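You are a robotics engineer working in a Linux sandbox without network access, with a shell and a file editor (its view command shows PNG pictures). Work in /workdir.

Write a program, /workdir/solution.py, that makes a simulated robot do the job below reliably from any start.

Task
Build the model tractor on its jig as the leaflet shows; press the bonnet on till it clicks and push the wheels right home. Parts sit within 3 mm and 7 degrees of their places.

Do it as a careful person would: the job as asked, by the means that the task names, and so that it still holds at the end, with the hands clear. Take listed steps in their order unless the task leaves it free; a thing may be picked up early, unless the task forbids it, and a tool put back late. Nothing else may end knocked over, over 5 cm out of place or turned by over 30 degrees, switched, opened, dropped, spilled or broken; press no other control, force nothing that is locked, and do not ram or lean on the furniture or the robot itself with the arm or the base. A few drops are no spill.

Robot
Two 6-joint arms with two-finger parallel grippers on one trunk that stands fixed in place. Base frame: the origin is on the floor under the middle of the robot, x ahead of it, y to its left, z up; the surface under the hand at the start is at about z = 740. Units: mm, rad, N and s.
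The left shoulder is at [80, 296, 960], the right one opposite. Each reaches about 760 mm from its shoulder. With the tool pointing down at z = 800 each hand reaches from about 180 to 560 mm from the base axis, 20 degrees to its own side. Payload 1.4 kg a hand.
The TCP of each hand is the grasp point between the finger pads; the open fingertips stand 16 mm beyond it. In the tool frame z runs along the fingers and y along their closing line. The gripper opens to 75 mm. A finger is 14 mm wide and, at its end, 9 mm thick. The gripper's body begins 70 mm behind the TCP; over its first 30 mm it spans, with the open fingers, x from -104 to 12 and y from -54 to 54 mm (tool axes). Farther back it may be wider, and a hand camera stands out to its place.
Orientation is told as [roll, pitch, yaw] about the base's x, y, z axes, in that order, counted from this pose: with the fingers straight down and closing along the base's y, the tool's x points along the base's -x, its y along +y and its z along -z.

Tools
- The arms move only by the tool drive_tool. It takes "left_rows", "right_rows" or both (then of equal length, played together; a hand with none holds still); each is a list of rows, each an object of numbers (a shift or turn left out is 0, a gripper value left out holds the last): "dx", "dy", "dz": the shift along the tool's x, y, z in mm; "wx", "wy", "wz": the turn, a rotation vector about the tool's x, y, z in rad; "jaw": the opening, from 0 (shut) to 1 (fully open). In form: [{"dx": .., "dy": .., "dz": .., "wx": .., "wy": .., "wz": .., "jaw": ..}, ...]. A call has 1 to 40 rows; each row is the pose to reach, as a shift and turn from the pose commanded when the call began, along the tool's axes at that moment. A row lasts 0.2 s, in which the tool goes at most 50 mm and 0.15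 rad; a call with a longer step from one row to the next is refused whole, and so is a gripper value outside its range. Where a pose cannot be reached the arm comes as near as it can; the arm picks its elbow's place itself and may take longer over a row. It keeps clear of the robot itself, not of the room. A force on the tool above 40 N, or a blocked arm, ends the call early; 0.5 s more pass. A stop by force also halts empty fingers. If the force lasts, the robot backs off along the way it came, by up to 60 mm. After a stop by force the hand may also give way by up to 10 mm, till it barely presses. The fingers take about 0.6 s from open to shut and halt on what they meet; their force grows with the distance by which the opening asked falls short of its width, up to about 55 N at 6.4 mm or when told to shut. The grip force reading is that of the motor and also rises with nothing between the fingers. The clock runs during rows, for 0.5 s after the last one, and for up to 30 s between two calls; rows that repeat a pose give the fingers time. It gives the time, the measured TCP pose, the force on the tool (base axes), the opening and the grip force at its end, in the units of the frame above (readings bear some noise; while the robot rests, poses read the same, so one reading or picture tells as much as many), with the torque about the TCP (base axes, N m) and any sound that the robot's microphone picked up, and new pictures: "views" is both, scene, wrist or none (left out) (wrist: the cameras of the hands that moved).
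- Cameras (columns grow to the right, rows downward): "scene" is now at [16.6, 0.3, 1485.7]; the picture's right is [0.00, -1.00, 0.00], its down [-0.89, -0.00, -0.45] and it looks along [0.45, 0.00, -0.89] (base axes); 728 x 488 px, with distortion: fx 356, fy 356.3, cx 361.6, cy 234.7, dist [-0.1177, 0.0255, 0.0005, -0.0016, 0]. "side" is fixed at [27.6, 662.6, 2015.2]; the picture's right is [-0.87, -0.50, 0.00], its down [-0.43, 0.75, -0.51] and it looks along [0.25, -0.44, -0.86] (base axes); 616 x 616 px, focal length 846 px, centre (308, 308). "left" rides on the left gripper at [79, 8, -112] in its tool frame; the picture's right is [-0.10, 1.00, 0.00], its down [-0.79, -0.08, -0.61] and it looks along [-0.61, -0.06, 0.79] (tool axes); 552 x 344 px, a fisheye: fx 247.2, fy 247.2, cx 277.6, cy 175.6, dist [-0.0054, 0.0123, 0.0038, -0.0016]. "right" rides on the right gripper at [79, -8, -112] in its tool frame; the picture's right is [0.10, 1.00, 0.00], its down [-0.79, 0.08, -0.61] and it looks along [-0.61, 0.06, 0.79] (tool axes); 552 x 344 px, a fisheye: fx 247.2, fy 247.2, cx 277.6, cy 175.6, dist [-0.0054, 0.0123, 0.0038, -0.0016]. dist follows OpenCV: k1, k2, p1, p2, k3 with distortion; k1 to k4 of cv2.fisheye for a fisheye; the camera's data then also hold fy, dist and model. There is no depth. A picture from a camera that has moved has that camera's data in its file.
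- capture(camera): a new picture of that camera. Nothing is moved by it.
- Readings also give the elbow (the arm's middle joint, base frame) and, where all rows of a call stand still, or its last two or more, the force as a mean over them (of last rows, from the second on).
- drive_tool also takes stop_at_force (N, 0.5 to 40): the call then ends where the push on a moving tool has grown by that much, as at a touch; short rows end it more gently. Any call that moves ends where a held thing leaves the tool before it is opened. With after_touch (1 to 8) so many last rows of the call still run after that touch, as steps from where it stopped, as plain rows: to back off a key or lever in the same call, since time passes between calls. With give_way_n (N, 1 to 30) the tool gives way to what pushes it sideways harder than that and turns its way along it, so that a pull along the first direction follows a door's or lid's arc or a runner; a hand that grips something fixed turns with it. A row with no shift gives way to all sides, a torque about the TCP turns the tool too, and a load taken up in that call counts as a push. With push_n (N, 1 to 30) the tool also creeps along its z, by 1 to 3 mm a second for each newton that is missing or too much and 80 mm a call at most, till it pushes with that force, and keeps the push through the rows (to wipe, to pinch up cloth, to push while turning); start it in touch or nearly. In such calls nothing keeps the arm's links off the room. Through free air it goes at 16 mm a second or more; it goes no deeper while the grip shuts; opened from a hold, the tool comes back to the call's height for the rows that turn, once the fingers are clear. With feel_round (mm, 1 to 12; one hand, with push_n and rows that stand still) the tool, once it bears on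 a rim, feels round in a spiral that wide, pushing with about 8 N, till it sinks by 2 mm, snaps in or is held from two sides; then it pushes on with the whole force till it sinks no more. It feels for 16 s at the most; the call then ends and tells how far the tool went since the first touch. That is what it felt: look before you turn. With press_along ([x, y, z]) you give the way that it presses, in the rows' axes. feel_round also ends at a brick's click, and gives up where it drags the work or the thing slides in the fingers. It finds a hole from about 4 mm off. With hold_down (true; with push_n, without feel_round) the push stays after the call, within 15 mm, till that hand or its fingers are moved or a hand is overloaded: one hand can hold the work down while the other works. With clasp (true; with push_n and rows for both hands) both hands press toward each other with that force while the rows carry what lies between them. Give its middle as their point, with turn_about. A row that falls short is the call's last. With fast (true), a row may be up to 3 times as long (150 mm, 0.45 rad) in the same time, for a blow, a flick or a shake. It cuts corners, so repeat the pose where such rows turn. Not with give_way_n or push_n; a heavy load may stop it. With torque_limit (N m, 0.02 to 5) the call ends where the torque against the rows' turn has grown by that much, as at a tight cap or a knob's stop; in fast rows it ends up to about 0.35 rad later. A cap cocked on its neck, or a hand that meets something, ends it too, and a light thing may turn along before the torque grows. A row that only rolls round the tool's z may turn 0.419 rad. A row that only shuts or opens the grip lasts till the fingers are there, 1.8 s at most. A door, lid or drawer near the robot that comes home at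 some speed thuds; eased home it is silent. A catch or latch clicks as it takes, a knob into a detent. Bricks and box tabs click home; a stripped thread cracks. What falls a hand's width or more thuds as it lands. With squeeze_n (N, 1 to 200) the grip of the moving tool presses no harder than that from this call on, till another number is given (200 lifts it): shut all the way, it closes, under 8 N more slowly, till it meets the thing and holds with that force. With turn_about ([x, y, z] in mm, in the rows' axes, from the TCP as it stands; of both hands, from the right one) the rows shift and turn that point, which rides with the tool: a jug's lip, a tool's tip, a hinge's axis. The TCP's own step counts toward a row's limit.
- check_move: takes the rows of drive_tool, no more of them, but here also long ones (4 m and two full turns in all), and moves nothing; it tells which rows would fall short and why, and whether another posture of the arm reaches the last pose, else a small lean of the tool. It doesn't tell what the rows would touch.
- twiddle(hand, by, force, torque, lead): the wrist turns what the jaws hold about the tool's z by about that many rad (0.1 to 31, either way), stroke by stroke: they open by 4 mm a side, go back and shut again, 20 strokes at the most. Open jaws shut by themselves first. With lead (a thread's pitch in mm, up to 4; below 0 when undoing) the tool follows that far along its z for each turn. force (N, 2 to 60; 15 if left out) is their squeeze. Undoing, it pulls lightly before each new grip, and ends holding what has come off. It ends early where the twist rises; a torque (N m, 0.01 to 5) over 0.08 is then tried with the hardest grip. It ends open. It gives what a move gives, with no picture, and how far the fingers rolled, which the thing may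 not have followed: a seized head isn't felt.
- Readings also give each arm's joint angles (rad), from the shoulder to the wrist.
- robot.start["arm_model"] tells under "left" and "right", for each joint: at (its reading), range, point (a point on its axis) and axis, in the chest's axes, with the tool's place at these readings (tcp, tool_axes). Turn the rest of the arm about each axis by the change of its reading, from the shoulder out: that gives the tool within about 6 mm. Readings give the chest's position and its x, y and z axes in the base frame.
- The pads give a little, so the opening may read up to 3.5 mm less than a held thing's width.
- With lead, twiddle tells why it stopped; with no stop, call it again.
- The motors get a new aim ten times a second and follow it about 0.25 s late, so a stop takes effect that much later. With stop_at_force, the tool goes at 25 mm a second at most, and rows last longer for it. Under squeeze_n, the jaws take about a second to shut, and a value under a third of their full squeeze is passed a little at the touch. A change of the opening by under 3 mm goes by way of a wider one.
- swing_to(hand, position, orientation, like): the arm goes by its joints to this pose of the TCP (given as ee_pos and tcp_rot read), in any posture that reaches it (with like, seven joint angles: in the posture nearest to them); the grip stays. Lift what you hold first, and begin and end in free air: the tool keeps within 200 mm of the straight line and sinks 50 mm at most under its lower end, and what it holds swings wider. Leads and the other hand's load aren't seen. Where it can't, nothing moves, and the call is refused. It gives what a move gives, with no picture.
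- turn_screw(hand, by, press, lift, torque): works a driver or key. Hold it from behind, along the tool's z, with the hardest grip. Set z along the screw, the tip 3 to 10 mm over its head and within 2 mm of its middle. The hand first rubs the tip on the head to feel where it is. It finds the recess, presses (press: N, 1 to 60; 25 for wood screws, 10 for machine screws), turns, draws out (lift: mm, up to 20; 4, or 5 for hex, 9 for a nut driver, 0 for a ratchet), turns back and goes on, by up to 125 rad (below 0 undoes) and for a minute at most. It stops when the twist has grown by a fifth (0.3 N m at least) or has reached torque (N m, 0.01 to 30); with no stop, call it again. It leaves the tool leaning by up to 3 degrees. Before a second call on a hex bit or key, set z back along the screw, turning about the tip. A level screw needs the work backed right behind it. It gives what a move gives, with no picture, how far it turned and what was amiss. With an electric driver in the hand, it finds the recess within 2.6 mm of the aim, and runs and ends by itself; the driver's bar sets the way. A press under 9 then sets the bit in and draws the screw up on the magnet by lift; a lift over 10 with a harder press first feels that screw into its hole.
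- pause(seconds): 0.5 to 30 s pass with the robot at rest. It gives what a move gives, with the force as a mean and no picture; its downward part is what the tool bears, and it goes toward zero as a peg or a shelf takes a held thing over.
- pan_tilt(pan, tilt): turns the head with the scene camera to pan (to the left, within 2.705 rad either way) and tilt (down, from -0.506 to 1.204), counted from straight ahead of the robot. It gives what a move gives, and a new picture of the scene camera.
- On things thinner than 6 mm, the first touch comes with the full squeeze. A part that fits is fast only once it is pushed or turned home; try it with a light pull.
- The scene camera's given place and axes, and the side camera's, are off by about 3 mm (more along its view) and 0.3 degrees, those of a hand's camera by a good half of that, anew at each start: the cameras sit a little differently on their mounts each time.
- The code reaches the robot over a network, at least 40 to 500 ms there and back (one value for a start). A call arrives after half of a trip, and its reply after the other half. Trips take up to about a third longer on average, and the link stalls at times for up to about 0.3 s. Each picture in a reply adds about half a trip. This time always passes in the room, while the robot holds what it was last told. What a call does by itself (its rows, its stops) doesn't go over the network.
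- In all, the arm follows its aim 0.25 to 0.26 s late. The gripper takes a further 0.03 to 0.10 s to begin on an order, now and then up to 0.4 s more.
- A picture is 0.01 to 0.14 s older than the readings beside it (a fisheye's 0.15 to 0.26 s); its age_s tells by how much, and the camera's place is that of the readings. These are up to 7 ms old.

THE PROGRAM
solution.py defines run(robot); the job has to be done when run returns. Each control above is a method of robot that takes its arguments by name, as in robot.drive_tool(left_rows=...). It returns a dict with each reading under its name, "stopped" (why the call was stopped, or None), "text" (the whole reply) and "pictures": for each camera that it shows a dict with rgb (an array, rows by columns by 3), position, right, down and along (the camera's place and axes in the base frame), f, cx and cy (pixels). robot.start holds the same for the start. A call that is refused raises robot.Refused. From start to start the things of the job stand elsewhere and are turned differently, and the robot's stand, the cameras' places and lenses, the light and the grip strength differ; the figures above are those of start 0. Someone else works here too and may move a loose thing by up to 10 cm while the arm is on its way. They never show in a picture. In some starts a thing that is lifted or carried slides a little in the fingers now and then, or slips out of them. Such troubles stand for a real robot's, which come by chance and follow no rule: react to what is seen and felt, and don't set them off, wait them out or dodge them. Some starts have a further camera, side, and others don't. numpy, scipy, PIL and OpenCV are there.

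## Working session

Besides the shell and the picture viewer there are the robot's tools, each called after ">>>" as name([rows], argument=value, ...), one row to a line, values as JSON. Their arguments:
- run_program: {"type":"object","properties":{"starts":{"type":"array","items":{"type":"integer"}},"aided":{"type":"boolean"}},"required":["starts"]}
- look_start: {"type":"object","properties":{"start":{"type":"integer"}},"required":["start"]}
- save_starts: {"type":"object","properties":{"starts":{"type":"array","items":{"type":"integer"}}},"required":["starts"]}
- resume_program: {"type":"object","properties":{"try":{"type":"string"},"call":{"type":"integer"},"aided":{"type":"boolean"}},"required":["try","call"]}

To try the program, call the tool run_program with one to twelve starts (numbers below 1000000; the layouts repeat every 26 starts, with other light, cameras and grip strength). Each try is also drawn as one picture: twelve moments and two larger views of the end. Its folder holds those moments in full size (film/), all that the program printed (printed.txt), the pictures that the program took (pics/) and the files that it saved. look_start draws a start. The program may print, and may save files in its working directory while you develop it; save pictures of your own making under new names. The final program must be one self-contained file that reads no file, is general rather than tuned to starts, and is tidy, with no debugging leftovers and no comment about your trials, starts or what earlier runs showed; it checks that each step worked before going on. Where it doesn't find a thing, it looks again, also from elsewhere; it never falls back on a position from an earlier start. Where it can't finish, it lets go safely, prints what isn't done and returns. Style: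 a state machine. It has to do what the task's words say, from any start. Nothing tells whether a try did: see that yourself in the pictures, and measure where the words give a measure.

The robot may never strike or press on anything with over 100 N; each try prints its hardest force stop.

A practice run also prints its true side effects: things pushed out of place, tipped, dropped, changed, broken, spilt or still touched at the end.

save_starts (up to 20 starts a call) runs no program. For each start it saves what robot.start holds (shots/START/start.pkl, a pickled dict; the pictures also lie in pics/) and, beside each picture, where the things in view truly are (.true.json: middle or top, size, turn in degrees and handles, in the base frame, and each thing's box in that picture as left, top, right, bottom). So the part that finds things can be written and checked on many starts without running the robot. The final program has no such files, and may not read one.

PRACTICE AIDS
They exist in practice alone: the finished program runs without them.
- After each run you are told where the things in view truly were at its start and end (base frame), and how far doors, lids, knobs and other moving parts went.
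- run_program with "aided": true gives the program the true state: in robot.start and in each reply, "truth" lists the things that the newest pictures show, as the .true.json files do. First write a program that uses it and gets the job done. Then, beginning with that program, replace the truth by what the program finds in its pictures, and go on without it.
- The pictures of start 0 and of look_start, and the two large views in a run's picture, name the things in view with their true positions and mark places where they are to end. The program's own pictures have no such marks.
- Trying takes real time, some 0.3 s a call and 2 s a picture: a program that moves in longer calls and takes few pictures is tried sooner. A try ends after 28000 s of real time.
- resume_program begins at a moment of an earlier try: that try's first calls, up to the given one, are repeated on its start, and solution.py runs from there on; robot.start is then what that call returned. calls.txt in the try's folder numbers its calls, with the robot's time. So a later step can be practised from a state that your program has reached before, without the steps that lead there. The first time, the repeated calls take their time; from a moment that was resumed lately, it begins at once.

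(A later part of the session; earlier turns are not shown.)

```bash
cd /workdir; ls; ls src; wc -l src/*
```

```text
dev
mont.py
pics
runs
shots
solution.py
src
start0
v
00_head.py
10_geometry.py
20_kinematics.py
25_calibration.py
30_mat.py
40_shape.py
45_models.py
47_slots.py
50_sight.py
52_search.py
55_world.py
60_arm.py
65_cell.py
68_survey.py
70_plan.py
80_hands.py
85_fitting.py
90_job.py
    17 src/00_head.py
   124 src/10_geometry.py
    80 src/20_kinematics.py
    72 src/25_calibration.py
   188 src/30_mat.py
   178 src/40_shape.py
    96 src/45_models.py
    23 src/47_slots.py
   147 src/50_sight.py
   189 src/52_search.py
   104 src/55_world.py
   172 src/60_arm.py
   334 src/65_cell.py
   178 src/68_survey.py
   372 src/70_plan.py
   174 src/80_hands.py
   148 src/85_fitting.py
   216 src/90_job.py
  2812 total
```

```bash
cd /workdir; cat src/90_job.py
```

```text
# ----------------------------------------------------------------------------------------------
# The job as a state machine: each state does one step, checks it, and names the state to follow
# ----------------------------------------------------------------------------------------------
SETBACKS_PER_STEP, REPAIRS_PER_PART = 10, 3


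class Job:
    def __init__(self, robot):
        self.cell = Cell(robot)
        self.survey, self.hands = Survey(self.cell), Hands(self.cell)
        self.todo, self.repairs, self.setbacks = list(SLOTS), [], 0
        self.ready = self.clearing = False
        self.part = self.step = self.fitting = None

    def advance(self, state):
        try:
            return getattr(self, state)()
        except (Setback, self.cell.robot.Refused) as trouble:
            print(f'{state}: {trouble}')
            self.setbacks += 1
            return 'recover' if self.setbacks <= SETBACKS_PER_STEP else 'give_up'

    def settle(self):
        """The arms have done what they were at."""
        for arm in self.cell.arms:
            arm.aim = arm.retreat = None

    def reopen(self, thing):
        """Puts a fitted part back at the head of the list, unless it was seen to often enough."""
        if self.repairs.count(thing.slot.name) >= REPAIRS_PER_PART:
            return False
        self.repairs.append(thing.slot.name)
        self.todo, self.part, thing.slot = [thing.slot, *self.todo], thing, None
        return True

    def set_up(self):
        cell, survey = self.cell, self.survey
        for arm in cell.arms:
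            cell.follow(arm, [arm.home], 32)
        survey.find_board()
        survey.take_stock()
        for arm in cell.arms:
            survey.calibrate(arm)
        survey.find_chassis()
        self.ready = True
        return 'choose'

    def choose(self):
        cell, self.clearing = self.cell, False
        bonnet = cell.thing('bonnet')
        if bonnet.slot and not cell.latched and self.reopen(bonnet):
            return 'grip_again'
        if not self.todo:
            return 'inspect'
        self.survey.take_stock()
        parts = [thing for thing in cell.loose() if thing.kind == self.todo[0].kind]
        found = [thing for thing in parts if thing.place is not None]
        if not found:
            self.survey.search(parts[0])
            return 'choose'
        self.part = min(found, key=lambda thing: len(found) > 1 and Plan(cell, thing, self.todo[0]).price)
        return 'plan' if self.part.examined else 'examine'

    def examine(self):
        self.survey.examine(self.part)
        return 'plan'

    def plan(self):
        cell, part = self.cell, self.part
        self.settle()
        if self.clearing:
            self.step = easiest_rest(cell, part) if part.hand else easiest_take(cell, part, EZ * LIFT)
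        else:
            self.step = Plan(cell, part, self.todo[0]).step
        if self.step:
            return self.step.kind
        if self.clearing:
            return 'give_up'
        self.setbacks += 1
        return 'make_room' if self.setbacks <= SETBACKS_PER_STEP else 'give_up'

    def make_room(self):
        """No grasp will do: the part, or a neighbour in its way, is set down elsewhere; or the part is nudged."""
        cell, part = self.cell, self.part
        self.clearing = True
        if part.hand:
            return 'plan'
        neighbours = [thing for thing in cell.loose() if thing is not part and thing.place is not None]
        for thing in sorted(neighbours, key=lambda thing: size(thing.middle - part.middle))[:4]:
            place, thing.place = thing.place, None
            helps, thing.place = Plan(cell, part, self.todo[0]).step, place
            if helps:
                self.part = thing
                return 'plan' if thing.examined else 'examine'
        if part.kind not in HOLDERS:
            self.step = easiest_take(cell, part, EZ * LIFT) or easiest_nudge(cell, part)
            if self.step:
                return self.step.kind
        part.examined = False
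        raise Setback(f'no grasp takes the {part.kind} to its place')

    def nudge(self):
        self.hands.nudge(self.part, self.step)
        self.clearing = False
        return 'examine'

    def take(self):
        self.hands.take(self.part, self.step)
        return 'plan'

    def hand_over(self):
        self.hands.hand_over(self.part, self.step)
        return 'plan'

    def put_down(self):
        self.hands.put_down(self.part, self.step.place)
        self.survey.examine(self.part)
        return 'choose' if self.clearing else 'plan'

    def insert(self):
        self.fitting = Fitting(self.hands, self.part, self.todo[0], self.step.place)
        self.fitting.approach()
        return 'enter'

    def enter(self):
        self.fitting.enter()
        return 'push_home'

    def push_home(self):
        self.fitting.push_home()
        return 'release'

    def release(self):
        self.hands.let_go(self.part)
        if self.survey.seating(self.part, self.todo[0], self.fitting.look()) == 'home':
            return 'tick_off'
        return 'check'

    def check(self):
        """A closer look at a part that may or may not be in its slot."""
        part, slot = self.part, self.todo[0]
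        pts = cube(self.cell.slot_pose(slot)[0][:3, 3], 15)
        views = self.survey.look_over(pts, ((0.3, -0.7, -0.7), (0.3, 0.7, -0.7)))
        verdict = self.survey.seating(part, slot, views)
        if verdict == 'away':
            part.forget()
            raise Setback(f'the {part.kind} is not in its slot')
        return 'tick_off' if verdict == 'home' or self.repairs.count(slot.name) >= REPAIRS_PER_PART else 'grip_again'

    def grip_again(self):
        cell, part, slot = self.cell, self.part, self.todo[0]
        print(f'the {part.kind} is not right home')
        self.repairs.append(slot.name)
        step = easiest_take(cell, part, cell.slot_pose(slot)[1])
        if step is None:
            return 'tick_off'
        self.hands.grip(part, step)
        self.fitting = Fitting(self.hands, part, slot, cell.nearest_seat(slot, part.pose))
        return 'push_home'

    def tick_off(self):
        self.settle()
        self.part.slot, self.part, self.setbacks = self.todo.pop(0), None, 0
        return 'choose'

    def inspect(self):
        """Looks the whole tractor over, and sees again to a part that has come out of place."""
        views = self.survey.look_over(cube((0, 0, 30), 70), ((0.7, 0, -0.7), (0, -0.7, -0.7), (0, 0.7, -0.7)))
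        amiss = [thing for thing in self.cell.things[1:] if thing.slot and not thing.slot.covered
                 and (self.survey.seating(thing, thing.slot, views) != 'home' or thing.slot.clicks > self.cell.latched)]
        if any(self.reopen(thing) for thing in amiss):
            return 'check'
        self.todo = [thing.slot for thing in amiss]
        return 'finish'

    def recover(self):
        cell, part = self.cell, self.part
        for arm in cell.arms:
            self.hands.withdraw(arm)
        if not self.ready:
            return 'set_up'
        cell.place_base(cell.chassis, pose())
        if part and part.hand:
            self.clearing |= not self.hands.finds_grip(part)
            cell.park(*cell.arms)
            cell.look_from_head()
            return 'plan'
        if part and part.place is not None and not part.examined:
            slot = self.todo[0]
            if apart(part.place, cell.slot_pose(slot)[0])[0] < slot.depth + 25:
                return 'check'
            if part.overview is None:
                part.forget()
        return 'choose'

    def give_up(self):
        """Sets down what is held, where it can."""
        for arm in self.cell.arms:
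            with suppress(Setback, self.cell.robot.Refused):
                self.hands.withdraw(arm)
                held = self.cell.held_by(arm)
                step = held and easiest_rest(self.cell, held)
                if step:
                    self.hands.put_down(held, step.place)
        return 'finish'

    def finish(self):
        with suppress(Setback, self.cell.robot.Refused):
            self.cell.park(*self.cell.arms)
        print('not done: ' + '; '.join(slot.name for slot in self.todo) if self.todo else 'the tractor is built')


def run(robot):
    job, state = Job(robot), 'set_up'
    while state:
        state = job.advance(state)
```

```bash
cd /workdir; cat src/85_fitting.py
```

```text
# ----------------------------------------------------------------------------------------------
# Fitting a held part into its slot: short strokes, each aimed by what both hands' cameras show
# ----------------------------------------------------------------------------------------------
class Search:
    """Odds for where a hole truly lies, across the way in, from where the pictures put it."""

    STEP = 0.15

    def __init__(self, way_out):
        first = unit(np.cross(way_out, EY))
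        a, b = np.mgrid[-22:23, -22:23] * self.STEP
        self.places = a[..., None] * first + b[..., None] * np.cross(way_out, first)
        self.odds = (1 + (a * a + b * b) / 0.6) ** -2.2

    def missed_at(self, place):
        self.odds *= 0.15 + 0.85 / (1 + np.exp(np.minimum((0.7 - size(self.places - place)) / 0.12, 50)))

    @property
    def best(self):
        return self.places.reshape(-1, 3)[ndimage.gaussian_filter(self.odds, 0.65 / self.STEP, mode='constant').argmax()]


class Fitting:
    def __init__(self, hands, thing, slot, seat):
        self.hands, self.cell, self.thing, self.slot = hands, hands.cell, thing, slot
        self.arm, self.eyes, self.base_share = thing.hand, [thing.hand], 1.0
        self.turn, self.goal = inv(self.cell.slot_pose(slot)[0]) @ seat, seat
        reachable = [hover for hover in HOVERS if self.arm.links_for(self.tool_at(slot.depth + hover))[1] > 0.06]
        self.hover = max(reachable, default=min(HOVERS))

    @property
    def way_out(self):
        return self.cell.slot_pose(self.slot)[1]

    @property
    def seat(self):
        """The chosen one of the poses, all alike, in which the part sits in its slot."""
        return self.cell.slot_pose(self.slot)[0] @ self.turn

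    def nose(self, T):
        return apply(T, -self.slot.nose * self.way_out @ self.seat[:3, :3])

    def offset(self):
        """How far the part's nose is from home: along the way out, and across it."""
        off = self.nose(self.thing.pose) - self.nose(self.seat)
        return off @ self.way_out, off - self.way_out * (off @ self.way_out)

    def entered(self):
        height, aside = self.offset()
        return height < self.slot.depth - 2.2 and size(aside) < (3 if height > self.slot.depth - 6 else 4.5)

    def tool_at(self, height, aside=0.0):
        return shifted(self.goal, self.way_out * height + aside) @ inv(self.thing.grip)

    @property
    def given_way(self):
        """Whether the chassis leans under the push; it will right itself, so the goal stays."""
        return apart(self.seat, self.goal)[1] > 2.5

    def look(self):
        """New views from the hands, and from them the pose of what the part goes onto."""
        views = [self.cell.look(arm) for arm in self.eyes]
        self.base_share = self.cell.follow_base(self.cell.thing(self.slot.on), views)
        return views

    def watch(self, arriving=False):
        views = self.look()
        if self.base_share < FAIR_SHARE - 0.07:
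            raise Setback(f'the {self.slot.on} is not where it was')
        if arriving or not self.given_way:
            self.goal = self.seat
        share = self.hands.measure_grip(self.thing, views, arriving)
        if share < FAIR_SHARE and not arriving:
            share = self.hands.measure_grip(self.thing, views, True)
        if share < FAIR_SHARE:
            raise Setback(f'the {self.thing.kind} is not in the hand as it should be')
        note_shares(share, self.base_share)

    def post_observer(self):
        """Puts the other hand where it sees the part's leading side from a new direction, if it can."""
        cell, arm, thing, way_out, tool = self.cell, self.arm, self.thing, self.way_out, self.tool_at(0)
        skin = apply(shifted(self.seat, way_out * (self.slot.depth + 3)), thing.shape.skin)
        leading = skin[np.argsort(skin @ way_out)[:len(skin) // 2]]
        own = unit(leading.mean(0) - apply(arm.tool, arm.mount[:3, 3]))
        swept = [body for T in (tool, backed(tool)) for body in arm.bodies(arm.links_for(T)[0])]
        with suppress(Setback):
            self.eyes = [arm, cell.go_to_see([cell.other(arm)], leading[::len(leading) // 25], cell.bodies(thing),
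                                             lambda d: 2 * np.abs(d @ own) + 1.5 * (d @ way_out) ** 2, 150, 330, swept)]

    def approach(self):
        cell, arm = self.cell, self.arm
        cell.park(cell.other(arm))
        arm.aim = self.tool_at(0)
        cell.travel(arm, arm.links_for(self.tool_at(self.slot.depth + self.hover))[0])
        self.post_observer()
        self.watch(arriving=True)

    def enter(self):
        """Brings the part's nose into the mouth of its slot."""
        cell, arm, depth, way_out = self.cell, self.arm, self.slot.depth, self.way_out
        arm.retreat = SimpleNamespace(tool=arm.tool, opening=open_for(self.thing.width))
        stroke, search = cell.stroke(arm, self.tool_at(depth + 5), way_out, self.hover - 5, 8.5), Search(way_out)
        cell.strike(stroke, stroke.goal)
        arm.learn_lags(stroke.ways)
        self.watch()
        bias = gap(stroke.goal, arm.tool)
        note('  hover', off(self.thing.pose, self.seat), SHARES, 'bias', bias[:3], np.degrees(bias[3:]), show(cell.chassis.pose), len(self.eyes))
        for strokes in range(2, 12):
            aim = nudged(self.tool_at(depth - 3.5, search.best), -bias)
            cell.strike(stroke, aim)
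            self.watch()
            height, aside = self.offset()
            note('  peck', search.best, '%.1f' % (height - depth), aside, off(self.thing.pose, self.seat), SHARES, cell.robot.file)
            if size(aside) > 9 or height > depth + 12:
                break
            if self.entered():
                return
            miss = gap(aim, arm.tool)[:3] - bias[:3]
            bias[:3] += (miss - way_out * (miss @ way_out)) / min(strokes, 3)
            if size(aside - search.best) < 1.7 and not self.given_way and self.wiggles_in((search.best - aside) / 2):
                return
            search.missed_at(aside)
        raise Setback(f'the {self.thing.kind} does not go in')

    def wiggles_in(self, toward):
        """Wiggles the part on the mouth of its slot, for as long as it sinks."""
        for _ in range(3):
            height = self.offset()[0]
            self.cell.wiggle(self.arm, shifted(self.arm.tool, toward - 5.5 * self.way_out), self.way_out)
            self.watch()
            note('  wiggle %.1f' % (self.offset()[0] - self.slot.depth), self.offset()[1], SHARES, show(self.cell.chassis.pose))
            if self.entered() or self.given_way or self.offset()[0] > height - 0.8 or size(self.offset()[1]) > 3:
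                break
            toward = 0
        return self.entered()

    def push_home(self):
        cell, slot, correction = self.cell, self.slot, np.zeros(3)
        for force in slot.forces:
            cell.press(self.arm, self.tool_at(0, correction), self.nose(self.thing.pose), -self.way_out * force)
            self.watch()
            note('  pressed %.0f' % force, off(self.thing.pose, self.seat), SHARES, cell.robot.force[self.arm.side], 'base', show(cell.chassis.pose), cell.robot.file)
            height, aside = self.offset()
            if size(aside) > 5:
                raise Setback(f'the {self.thing.kind} has missed its slot')
            if height < 0.8 and (cell.latched or not slot.clicks):
                return
            correction -= 0.8 * aside
```

```bash
cd /workdir; cat src/65_cell.py
```

```text
# ----------------------------------------------------------------------------------------------
# The robot among the things: moves that keep clear of them, and looks at them
# ----------------------------------------------------------------------------------------------
CHASSIS_LEEWAY, ROLLED_LEEWAY = leeway((0.7, 0.7, 0.2), (0.15, 0.2, 0.4)), leeway((1.5, 0.7, 0.6), (0.3, 1.8, 0.5))


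def rolled(degrees):
    """The chassis as it leans over an edge of its jig."""
    edge = pose((14 * np.sign(degrees), 0, 38))
    return edge @ spin(EY, degrees) @ inv(edge)


def between(A, B, step):
    """Poses on the straight way from A (left out) to B."""
    distance, angle = apart(A, B)
    count = int(max(distance, 3 * angle) / step) + 1
    return nudged(A, np.outer(np.arange(1, count + 1) / count, gap(A, B)))


class Cell:
    def __init__(self, robot):
        self.robot, self.random = robot, np.random.default_rng(1)
        self.arms = [Arm(robot.start, side) for side in ('left', 'right')]
        self.balances = {camera: np.ones(3) for camera in ('left', 'right', 'scene')}
        self.chassis = Thing('chassis', pose())
        self.things = [self.chassis] + [Thing(kind) for kind in MAIN_PAINTS for slot in SLOTS if slot.kind == kind]
        self.views, self.head, self.sound_samples, self.latched = [], None, [], False
        self.set_board(pose((420, 0, 750)))

    def ask(self, control, **arguments):
        """Calls one of the robot's controls, and listens for the bonnet's catch."""
        reply = getattr(self.robot, control)(**arguments)
        for sound in re.findall(r'\b(?:snap|click|pop)', reply['text'].partition('heard')[2]):
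            self.latched = sound != 'pop'
        return reply

    def set_board(self, board):
        self.board = board
        for arm in self.arms:
            arm.calibration.from_base = inv(board)

    def other(self, arm):
        return self.arms[arm is self.arms[0]]

    def thing(self, kind):
        return next(thing for thing in self.things if thing.kind == kind)

    def loose(self):
        return [thing for thing in self.things[1:] if not thing.slot and not thing.hand]

    def missing(self):
        return [thing for thing in self.loose() if thing.place is None]

    def held_by(self, arm):
        return next((thing for thing in self.things if thing.hand is arm), None)

    def slot_pose(self, slot):
        """Where a part belongs, and the way that it comes out."""
        base = self.thing(slot.on).pose
        return base @ slot.place, base[:3, :3] @ slot.way_out

    def nearest_seat(self, slot, T):
        """Of the poses, all alike, in which a part sits in a slot: the one that is turned least from T."""
        seats = self.slot_pose(slot)[0] @ symmetries(slot.kind)
        return seats[apart(seats, T)[1].argmin()]

    def bodies(self, *left_out):
        return FIXTURES + [thing.body for thing in self.things if thing not in left_out and thing.pose is not None]

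    def robot_bodies(self, *arms):
        return [body for arm in arms for body in arm.bodies(finger=FINGER, palm=PALM)]

    # -- room to move ---------------------------------------------------------------------------
    def obstacles(self, arm, more=(), left_out=None):
        """What an arm has to keep clear of; more holds bodies of the other arm as it will be later."""
        other = [*self.other(arm).bodies(), *more]
        return Obstacles([*self.bodies(self.held_by(arm), left_out), *other]), Berth(other)

    def clearance(self, arm, links, obstacles, rough=False, opening=None):
        moving, held = arm.bodies(links, opening), self.held_by(arm)
        (things, other_arm), load = obstacles, [(held.shape, moving[-1][1] @ held.grip)] if held else []
        pts = corners(moving + load)
        return np.minimum.reduce([ground_distance(pts).min(-1), furniture_distance(pts).min(-1),
                                  things.distance(moving + load, rough=rough), other_arm.distance(moving)])

    def vias(self, arm, ends):
        """Postures above and behind the ends of a move, toward home, and some at random."""
        tools = arm.tool_at(ends)
        near, margin = arm.links_for(np.concatenate([shifted(tools, EZ * d) for d in (25, 60, 110)]
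                                                    + [backed(tools, d) for d in (30, 80, 150)]
                                                    + [shifted(tools, (d / 6, 0, d)) for d in (60, 130)]), 1)
        folded = [ends + share * (arm.home - ends) * (0, 1, 1, 1, 0, 0) for share in (0.15, 0.3, 0.6, 1.0)]
        drawn = ends[0] + self.random.random((30, 6)) * (ends[1] - ends[0])
        drawn += self.random.random((30, 1)) * (arm.home - drawn) + self.random.normal(0, 0.2, (30, 6))
        return np.clip(np.vstack([near[margin > 0.04], *folded, arm.home, *arm.trail, drawn]),
                       arm.chain.lo + 0.04, arm.chain.hi - 0.04)

    def route(self, arm, goal, opening=None, caution=1.0):
        """Link angles to pass on a clear way to the goal, or None. Away from its ends the way needs more room."""
        ends, obstacles = np.array([arm.links, goal]), self.obstacles(arm)
        room, trunk_room = self.clearance(arm, ends, obstacles, False, opening) * 0.8 - 1.5, arm.trunk_room(ends, opening) - 1

        def clear(links, rough):
            gone, ample = caution * effort(links[:, None] - ends), (FIELD_RANGE - 2) * caution ** 0.5
            good = self.clearance(arm, links, obstacles, rough, opening) >= np.minimum((room + gone / 6).min(1), ample)
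            return good & (arm.trunk_room(links, opening) >= np.minimum((trunk_room + gone / 25).min(1), 14))

        @lru_cache(None)
        def passable(a, b):
            links = np.linspace(nodes[a], nodes[b], 2 + int(lengths[a, b] / 14))
            return clear(links[1::2], True).all() and clear(links, False).all()

        vias = self.vias(arm, ends)
        nodes = np.vstack([ends, vias[clear(vias, True)]])
        lengths = effort(nodes[:, None] - nodes) + 20
        for _ in range(300):
            onward, path = shortest_path(lengths, indices=1, return_predecessors=True)[1], [0]
            if onward[0] < 0:
                break
            while path[-1] != 1:
                path.append(onward[path[-1]])
            blocked = next((edge for edge in zip(path, path[1:]) if not passable(*sorted(edge))), None)
            if blocked is None:
                return list(nodes[path[1:]])
            lengths[blocked] = lengths[blocked[::-1]] = np.inf
        return None

    # -- moves ----------------------------------------------------------------------------------
    def regain(self, arm):
        """A stop leaves the commanded pose unknown; a swing to where the hand is makes it known again."""
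        with suppress(self.robot.Refused):
            if arm.stopped_at:
                place, turn, joints = (list(arm.stopped_at[arm.side + key]) for key in ('_ee_pos', '_tcp_rot', '_joint angles'))
                arm.read(self.ask('swing_to', hand=arm.side, position=place, orientation=turn, like=joints))
                arm.command, arm.stopped_at = read_pose(arm.stopped_at, arm.side), None

    def drive(self, arm, commands, passed=(), opening=None, **limits):
        """Plays commanded poses; passed holds the link angles that they are to bring about."""
        self.regain(arm)
        commands = within_row_limits(arm.command, commands)
        while commands:
            now, commands = commands[:40], commands[40:]
            rows = as_rows(arm.command, now)
            if opening is not None:
                rows[0]['jaw'] = float(np.clip(opening / FULL_OPENING, 0, 1))
            order = {arm.side + '_rows': rows}
            if len(rows) > 2 and 'fall short' in self.ask('check_move', **order)['text']:
                note('  SHORT', self.robot.last['text'].split('(', 1)[1][:110])
                raise NoWay(f'the {arm.side} arm cannot go that way')
            reply = self.ask('drive_tool', **order, **limits)
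            arm.command = now[-1]
            for each in self.arms:
                each.read(reply, passed if each is arm and not commands and not reply['stopped'] else ())
            distance, angle = apart(arm.command, read_pose(reply, arm.side))
            if reply['stopped'] or 'out of reach' in reply['text'] or (not commands and (distance > 45 or angle > 9)):
                for each in self.arms:
                    each.command, each.stopped_at = read_pose(reply, each.side), reply
                    if self.held_by(each) and re.search(f'{each.side} hand.*left the tool', reply['stopped'] or ''):
                        self.held_by(each).drop()
                raise Setback(f"the {arm.side} hand was {reply['stopped'] or 'short of its aim'}")

    def follow(self, arm, path, step, rest=2, opening=None):
        path = paced(arm, path, step)
        commands = arm.chain.fk(arm.led(path))
        self.drive(arm, [*commands] + [commands[-1]] * rest, path, opening)

    def travel(self, arm, goal, opening=None, way=None):
        for caution in (1, 1, 0.5, 0.25):
            way = way or self.route(arm, goal, opening, caution)
        if way is None:
            raise Setback(f'the {arm.side} hand has no clear way')
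        arm.trail, arm.retreat = arm.trail[-10:] + [arm.links, *way[:-1]], None
        self.follow(arm, way, 32, opening=opening)

    def slide(self, arm, tool, step=7):
        """A straight move of the tool."""
        links, margin = arm.links_for(between(arm.tool, tool, 6))
        if margin.min() < 0.01:
            raise Setback(f'the {arm.side} hand is at the end of its reach')
        self.follow(arm, links, step)

    def stroke(self, arm, goal, way_out, length, deeper=0.0):
        """A stroke whose run-up has room, also when it is aimed deeper than the goal."""
        obstacles = self.obstacles(arm)
        onward = np.diff(arm.links_for(shifted(goal, np.outer((0, -deeper), way_out)))[0], axis=0)

        def room(links, commands):
            return np.minimum.reduce([self.clearance(arm, links, obstacles), arm.trunk_room(commands) + 8,
                                      self.clearance(arm, links + onward, obstacles)])

        return Stroke(arm, goal, way_out, length, room)

    def strike(self, stroke, aim):
        path, commands = stroke.rows(aim)
        self.drive(stroke.arm, stroke.arm.chain.fk(commands), path)

    def press(self, arm, tool, point, force):
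        """A straight move of the tool, at whose end it presses with a force for a moment."""
        path = paced(arm, arm.links_for(between(arm.tool, tool, 6))[0], 5)
        path = np.vstack([path, [path[-1]] * 13])
        share = np.interp(np.arange(-len(path), 0), (-15, -11, -6, -1), (0, 1, 1, 0))
        self.drive(arm, arm.chain.fk(arm.led(path) + np.outer(share, arm.bearing(point, force))), path)

    def wiggle(self, arm, tool, way_out):
        """Leans toward poses round one that lies beyond what the tool touches, so that a lead-in can draw a part in."""
        rounds = swung(way_out, np.arange(12) * np.pi / 3, unit(np.cross(way_out, EY))) * np.linspace(1.0, 2.2, 12)[:, None]
        links = arm.links_for(shifted(tool, np.vstack([rounds, (0, 0, 0)])))[0]
        commands = links + arm.lead(np.where(links > arm.links, 1, -1))
        self.drive(arm, arm.chain.fk(np.repeat(commands, 2, 0)))

    def ease(self, arm):
        """Takes the load off the joints."""
        now, slack = arm.chain.ik(arm.command)[0], arm.links + arm.SAG
        self.drive(arm, arm.chain.fk(np.linspace(now, slack, 3)[1:]))

    def set_jaws(self, arm, opening, squeeze=200):
        self.drive(arm, [arm.command], opening=opening, squeeze_n=squeeze)

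    def park(self, *arms):
        """Takes arms home, in an order that leaves each a way."""
        arms = [arm for arm in arms if effort(arm.links - arm.home) > 30]
        while arms:
            arm, way = next(((arm, way) for arm in arms for way in [self.route(arm, arm.home)] if way), (arms[0], None))
            if way is None:
                self.slide(arm, shifted(arm.tool, 30 * EZ))
            self.travel(arm, arm.home, way=way)
            arms.remove(arm)

    # -- looks ----------------------------------------------------------------------------------
    def look(self, arm):
        picture = self.ask('capture', camera=arm.side)['pictures'][arm.side]
        calibration = arm.calibration
        arm.q = arm.chain.ik(camera_pose(picture) @ inv(arm.read_mount))[0]
        guess, spread = calibration.camera(arm.q, arm.slack)[0], calibration.spread(arm.q, arm.slack)
        located = locate_camera(picture['rgb'], Lens(picture), guess, spread)
        if located:
            calibration.learn(arm.q, arm.slack, *located)
        view = self.view(arm.side, picture, calibration.camera(arm.q, arm.slack)[0], 1.0 if located else 0.3)
        self.views = self.views[-39:] + [view]
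        return view

    def view(self, camera, picture, cam, trust):
        self.balances[camera] = white_balance(picture['rgb'], self.balances[camera])
        return View(picture, cam, self.robot_bodies(*self.arms), self.balances[camera], trust)

    def follow_base(self, base, views):
        """Measures the chassis, or a part that carries another; what is fitted goes along with the chassis."""
        guess, prior = (pose(), CHASSIS_LEEWAY) if base is self.chassis else (base.place, leeway(0.5, 0.4))
        fit = fit_edges(base.shape, guess, views, self.bodies(base), prior)
        if base is self.chassis and fit.share < 0.55 and fit.length > 12:
            leaning = max((fit_edges(base.shape, rolled(degrees), views, self.bodies(base), ROLLED_LEEWAY)
                           for degrees in (-15, -9, -4, 4, 9, 15)), key=lambda fit: fit.share)
            note('  leaning %.2f %.2f' % (fit.share, leaning.share), show(leaning.pose))
            fit = leaning if leaning.share > max(fit.share + 0.12, FAIR_SHARE) else fit
        self.place_base(base, fit.pose)
        return fit.share if fit.length > 12 else FAIR_SHARE

    def place_base(self, base, place):
        change = place @ inv(base.place)
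        for thing in self.things:
            if thing is base or (thing.slot and base is self.chassis):
                thing.place = rigid(change @ thing.place)

    def tool_turns(self, arm, target, count):
        """Turns of the tool, at random, such as the arm may take near a point."""
        draw, toward = self.random.uniform, apply(self.board, target) - arm.chain.points[0]
        R = (spin(EZ, np.degrees(np.arctan2(toward[1], toward[0])) + draw(-20, 20, count))
             @ spin(EY, draw(-65, 10, count)) @ spin(EX, draw(-50, 50, count)) @ spin(EZ, draw(-115, 115, count)))
        return pose(R=(inv(self.board) @ R)[:, :3, :3] @ TOOL_DOWN)

    def viewpoints(self, arm, target, near, far, count=2500):
        """Link angles and camera poses, at random, that show a point above the fingers."""
        draw, cams = self.random.uniform, self.tool_turns(arm, target, count) @ arm.mount
        rays = arm.lens.rays(np.stack([draw(100, 455, count), draw(50, 120, count)], 1))
        cams[:, :3, 3] = target - (cams[:, :3, :3] @ rays[..., None])[..., 0] * draw(near, far, (count, 1))
        tools = cams @ inv(arm.mount)
        lowest = 35 if len(arm.calibration.samples) > 1 else 140
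        good = (arm.chain.ik(self.board @ tools)[1] > 0.15) & (tools[:, 2, 3] > lowest) & (cams[:, 2, 3] > 70)
        if not good.any():
            return np.zeros((0, 6)), cams[good]
        links, margin = arm.links_for(tools[good], 1)
        return links[margin > 0.1], cams[good][margin > 0.1]

    def go_to_see(self, arms, pts, hidden_by, price, near=150, far=270, keep_off=()):
        """Takes one of the arms to where some points show best; price rates the directions of view."""
        target, choices = pts.mean(0), []
        for arm in arms:
            links, cams = self.viewpoints(arm, target, near, far)
            sight = target - cams[:, :3, 3]
            marks = in_frame(arm.lens, apply(inv(cams), MAT_MARKS), 10)
            mat = (marks[1] & (marks[0][..., 1] < 170) & (size(MAT_MARKS - cams[:, None, :3, 3]) < 380)).sum(1)
            costs = (price(unit(sight)) + size(sight) / 100 + effort(links - arm.links) / 1200
                     + np.maximum(12 - mat, 0) / 4)
            best, obstacles = np.argsort(costs), self.obstacles(arm, keep_off)
            for rough, kept in ((True, 40), (False, 25)):
                best = best[self.clearance(arm, links[best], obstacles, rough) > 18][:kept] if len(best) else best
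            best = best[arm.trunk_room(links[best]) > 15] if len(best) else best
            bodies = hidden_by + self.robot_bodies(self.other(arm))
            for i in best:
                d = pts - cams[i, :3, 3]
                own = hand_bodies(cams[i] @ inv(arm.mount), arm.opening, FINGER, PALM)
                shown = in_frame(arm.lens, apply(inv(cams[i]), pts), 12)[1]
                shown &= reach_along(bodies + own, cams[i, :3, 3], unit(d)) > size(d) - 1
                choices.append((costs[i] + 4 * (1 - shown.mean()), arm, links[i]))
        for _, arm, links in sorted(choices, key=lambda choice: choice[0])[:8]:
            way = self.route(arm, links)
            if way:
                with suppress(NoWay):
                    self.travel(arm, links, way=way)
                    return arm
        raise Setback('no hand can look there')

    def look_from_head(self):
        picture = self.ask('capture', camera='scene')['pictures']['scene']
        board = find_board(picture, self.board[2, 3])
        guess = inv(self.board if board is None else board) @ camera_pose(picture)
        located = locate_head(picture, guess)
        if located is not None:
            self.follow_board(located)
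        return self.view('scene', picture, guess if located is None else located, 0.3)

    def follow_board(self, head):
        """Notices from the head's pose in the board frame whether the board has slid, and allows for it."""
        if self.head is None:
            self.head = head
        slide = gap(pose(), head @ inv(self.head)) * (1, 1, 0, 0, 0, 1)
        note('  board', slide[:2], '%.2f' % np.degrees(slide[5]))
        if size(slide[:2]) + 150 * abs(slide[5]) > 1.5:
            self.head, slide = head, nudged(pose(), slide)
            self.set_board(self.board @ inv(slide))
            for arm, samples in zip(self.arms, self.sound_samples):
                if samples:
                    arm.calibration.refit([(q, slack, slide @ cam, weight) for q, slack, cam, weight in samples])
        self.sound_samples = [arm.calibration.samples for arm in self.arms]
```

```bash
cd /workdir; cat src/80_hands.py; cat src/47_slots.py
```

```text
# ----------------------------------------------------------------------------------------------
# What the hands do with a part
# ----------------------------------------------------------------------------------------------
def held_leeway(arm, shift):
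    """A held part can only slide and turn between the pads."""
    R = np.kron(np.eye(2), arm.tool[:3, :3])
    return R @ leeway((shift, 0.5, shift), (0.4, 1.5 * shift, 0.4)) @ R.T


class Hands:
    def __init__(self, cell):
        self.cell = cell

    def reach(self, arm, tool, way_out, length, within=2.0):
        """Brings the tool to a pose in free air."""
        stroke, aim = self.cell.stroke(arm, tool, way_out, length), tool
        for attempt in range(3):
            self.cell.strike(stroke, aim)
            miss = gap(arm.tool, tool)
            note('  reach', miss[:3], np.degrees(miss[3:]))
            if attempt == 0 and size(miss[:3]) < 3 * within:
                arm.learn_lags(stroke.ways)
            if size(miss[:3]) < within:
                return
            aim = nudged(aim, miss * min(0.6 if attempt else 1, 3 * within / size(miss[:3])))
        self.cell.ease(arm)
        if size(miss[:3]) > 2 * within:
            raise Setback(f'the {arm.side} hand does not get to its place')

    def grasp(self, arm, thing, step, doubt):
        """Closes a hand on a part, after a last look at it; gives the part's pose in the tool's frame."""
        cell, grasp, width = self.cell, step.grasp, step.width
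        arm.aim = thing.pose @ grasp @ step.lean
        cell.travel(arm, arm.links_for(backed(arm.aim))[0], step.opening)
        fit = fit_edges(thing.shape, thing.pose, [cell.look(arm)], cell.bodies(thing), doubt)
        note('  refit', show(fit.pose, thing.pose), '%.2f %.0f' % (fit.share, fit.length), cell.robot.file)
        if fit.share < FAIR_SHARE and fit.length > 12:
            thing.examined = False
            raise Setback(f'the {thing.kind} is not where it was')
        tool = fit.pose @ grasp @ step.lean
        thing.place, thing.examined = fit.pose, False
        arm.retreat = SimpleNamespace(tool=backed(tool), opening=step.opening)
        self.reach(arm, tool, -tool[:3, 2], BACK_OFF)
        cell.set_jaws(arm, 0, squeeze_for(thing.kind, width))
        note('  width %.1f of %.1f' % (arm.opening, width), show(arm.tool, tool))
        if not width - 4.5 < arm.opening < width + 2:
            raise Setback(f'the {arm.side} hand has not got the {thing.kind} as meant')
        meant = inv(arm.tool) @ tool
        return nudged(meant, np.r_[0, -meant[1, 3], 0, np.cross(meant[:3, 1], EY)]) @ inv(grasp)

    def grip(self, thing, step):
        self.cell.park(self.cell.other(step.arm))
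        thing.place = step.place
        thing.hold(step.arm, self.grasp(step.arm, thing, step, leeway(0.7, 1)), step.width)

    def take(self, thing, step):
        cell, arm = self.cell, step.arm
        self.grip(thing, step)
        arm.retreat.tool = shifted(arm.tool, EZ * LIFT)
        cell.slide(arm, arm.retreat.tool)
        self.check_grip(thing)

    def hand_over(self, thing, step):
        cell, giver, taker = self.cell, step.arm, self.cell.other(step.arm)
        cell.park(taker)
        giver.aim = step.tool
        cell.travel(giver, giver.links_for(step.tool)[0])
        self.check_grip(thing)
        grip = self.grasp(taker, thing, step, leeway(2.5, 1))
        opening = open_for(thing.width)
        thing.hold(taker, grip, step.width)
        taker.retreat = None
        cell.set_jaws(giver, opening)
        cell.slide(giver, backed(giver.tool, 45))
        self.check_grip(thing)

    def put_down(self, thing, place):
        cell, arm = self.cell, thing.hand
        cell.park(cell.other(arm))
        arm.aim = place @ inv(thing.grip)
        cell.travel(arm, arm.links_for(shifted(arm.aim, EZ * LIFT))[0])
        self.check_grip(thing)
        tool = place @ inv(thing.grip)
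        cell.press(arm, tool, thing.middle, -1.0 * EZ)
        note('  down', show(arm.tool, tool))
        self.let_go(thing)

    def nudge(self, thing, step):
        cell, arm = self.cell, step.arm
        cell.park(cell.other(arm))
        arm.aim = step.tool
        cell.travel(arm, arm.links_for(shifted(step.tool, DESCENT * EZ))[0], 0)
        cell.look(arm)
        arm.retreat = SimpleNamespace(tool=arm.tool, opening=0)
        self.reach(arm, step.tool, EZ, DESCENT, 3.0)
        thing.place, thing.examined, thing.overview = step.place, False, None
        cell.slide(arm, shifted(step.tool, step.shift), 4)
        cell.slide(arm, shifted(step.tool, step.shift - 10 * unit(step.shift) + DESCENT * EZ))

    def let_go(self, thing):
        """Opens the fingers and draws them back, so wide and along such a line as leaves them the most room."""
        cell, arm = self.cell, thing.hand
        cell.ease(arm)
        thing.place, thing.hand = thing.pose, None
        spares, slants = np.array(list(product((3.5, SPARE_TO_LEAVE, 13, 19, 26), (0, -0.35, 0.35, -0.8, 0.8)))).T
        openings, steps = open_for(thing.width, spares), np.linspace(0, BACK_OFF, 8)
        tools = arm.tool @ pose(unit(np.outer(slants, EX) - EZ)[:, None] * steps[:, None])
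        links, margin = arm.links_for(tools)
        room = cell.clearance(arm, links.reshape(-1, 6), cell.obstacles(arm), False, np.repeat(openings, len(steps)))
        room = np.minimum(room.reshape(margin.shape), arm.trunk_room(links[:, -1], openings)[:, None] + 3 + BACK_OFF - steps)
        best = np.argmin(np.exp(-room / 3).sum(1) + 0.1 * np.abs(slants) + 10 * (margin.min(1) < 0.02))
        note('  leaves', spares[best], slants[best], room[best])
        arm.retreat = SimpleNamespace(tool=tools[best, -1], opening=openings[best])
        self.draw_back(arm)

    def draw_back(self, arm):
        retreat, arm.retreat = arm.retreat, None
        if not self.cell.held_by(arm):
            self.cell.set_jaws(arm, retreat.opening)
        self.cell.slide(arm, retreat.tool)

    def withdraw(self, arm):
        """After a setback: takes a hand back into free air, and notes the pose that let it down.
        A bonnet that has clicked is let go, or it would lift the tractor."""
        held = self.cell.held_by(arm)
        if held and arm.opening < held.width - 6:
            held.drop()
        elif held and held.kind == 'bonnet' and self.cell.latched:
            self.let_go(held)
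        if arm.aim is not None:
            arm.letdowns.append(arm.aim)
            arm.aim = None
        if arm.retreat:
            self.draw_back(arm)

    def measure_grip(self, thing, views, wide):
        """Finds how a held part lies between the fingers; gives the share of its edges that were found."""
        arm, others = thing.hand, self.cell.bodies(thing)
        prior = held_leeway(arm, 0.5 if not wide else 1.3 if len(views) == 1 else 2.0)
        last = arm.tool @ nudged(thing.first_grip, gap(thing.first_grip, thing.grip) * (1, 0.6, 1, 0.6, 1, 0.6))
        down = unit(np.cross(arm.tool[:3, 1], np.cross(-EZ + 0.05 * arm.tool[:3, 2], arm.tool[:3, 1])))
        guesses = [last]
        if wide:
            guesses += [*shifted(last, np.outer((3.5, 7), down)), arm.tool @ thing.first_grip]
        fits = [fit_edges(thing.shape, guess, views, others, prior) for guess in guesses]
        fit = max(fits, key=lambda fit: fit.share - size(gap(thing.pose, fit.pose)[:3]) / 150)
        note('  grip', show(fit.pose, thing.pose), np.array([f.share for f in fits]) * 100, '%.0f' % fit.length, self.cell.robot.file) if wide else 0
        if fit.share >= FAIR_SHARE:
            thing.grip = inv(arm.tool) @ fit.pose
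        return fit.share if fit.length > 12 else FAIR_SHARE

    def finds_grip(self, thing):
        """Looks, with both hands, for a held part that may have turned and slid far between the pads."""
        cell, arm, others = self.cell, thing.hand, self.cell.bodies(thing)
        views, pts = [cell.look(arm)], apply(thing.pose, thing.shape.few_points)
        own = unit(thing.middle - views[0].eye)
        with suppress(Setback):
            views.append(cell.look(cell.go_to_see([cell.other(arm)], pts, others, lambda d: 2 * np.abs(d @ own), 150, 330)))
        share = self.measure_grip(thing, views, True)
        if share > FAIR_SHARE + 0.15:
            return True
        pads = arm.tool @ pose(9 * EZ)
        guesses = [pads @ spin(EY, turn) @ spin(axis, roll) @ inv(pads) @ thing.pose for turn in range(-30, 31, 10)
                   for axis, roll in ((EX, 0), (EX, -12), (EX, 12), (EZ, -12), (EZ, 12)) if abs(turn) < 15 or not roll]
        fit = max((fit_edges(thing.shape, guess, views, others, leeway(3, 4)) for guess in guesses), key=lambda fit: fit.share)
        note('  finds', show(fit.pose, thing.pose), '%.2f %.0f %d' % (fit.share, fit.length, len(views)), self.cell.robot.file)
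        if fit.share > max(share + 0.15, FAIR_SHARE + 0.08) and fit.length > 25:
            thing.hold(arm, inv(arm.tool) @ fit.pose, thing.width)
            return True
        return share > FAIR_SHARE

    def check_grip(self, thing):
        if self.measure_grip(thing, [self.cell.look(thing.hand)], True) < FAIR_SHARE:
            raise Setback(f'the {thing.kind} is not in the hand as it should be')
# ----------------------------------------------------------------------------------------------
# The leaflet's steps
# ----------------------------------------------------------------------------------------------
def slot(name, place, depth, forces=(5, 8, 11), way_out=EZ, nose=0.0, on='chassis', clicks=False, covered=False):
    """Where a part belongs on what carries it, how deep it goes in, the pushes to try, the way that it comes out,
    and how far its leading face lies from its origin."""
    return SimpleNamespace(name=name, kind=name.split(',')[0], place=place, depth=depth, forces=forces,
                           way_out=np.asarray(way_out, float), nose=nose, on=on, clicks=clicks, covered=covered)


SIDES = ((1, 'right'), (-1, 'left'))
AXLE_PUSHES = (3, 3.5, 4)  # a harder push from the side would shove the chassis off its jig
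SLOTS = [
    slot('radiator', pose((0, 80.9, 45.9)), 5.8, covered=True),
    slot('engine', pose((0, 39.8, 46.7)), 4.7, covered=True),
    slot('bonnet', pose((0, 44.8, 71.9)), 14, (14, 22, 31), clicks=True),
    slot('exhaust', pose((0, 17.1, 22.0)), 9.6, on='bonnet'),
    slot('seat', pose((0, -56, 63.7)), 9.0),
    slot('steering wheel', pose((0, -16, 93.9)), 11.3),
    *[slot(f'mudguard, {side}', spin(EZ, 90 - 90 * s, (28 * s, -55, 58.7)), 10.0) for s, side in SIDES],
    *[slot(f'front wheel, {side}', pose((40.2 * s, 70, 32)), 16.4, AXLE_PUSHES, s * EX, 6.5) for s, side in SIDES],
    *[slot(f'rear wheel, {side}', pose((47 * s, -55, 50)), 24.2, AXLE_PUSHES, s * EX, 10.9) for s, side in SIDES],
]
```

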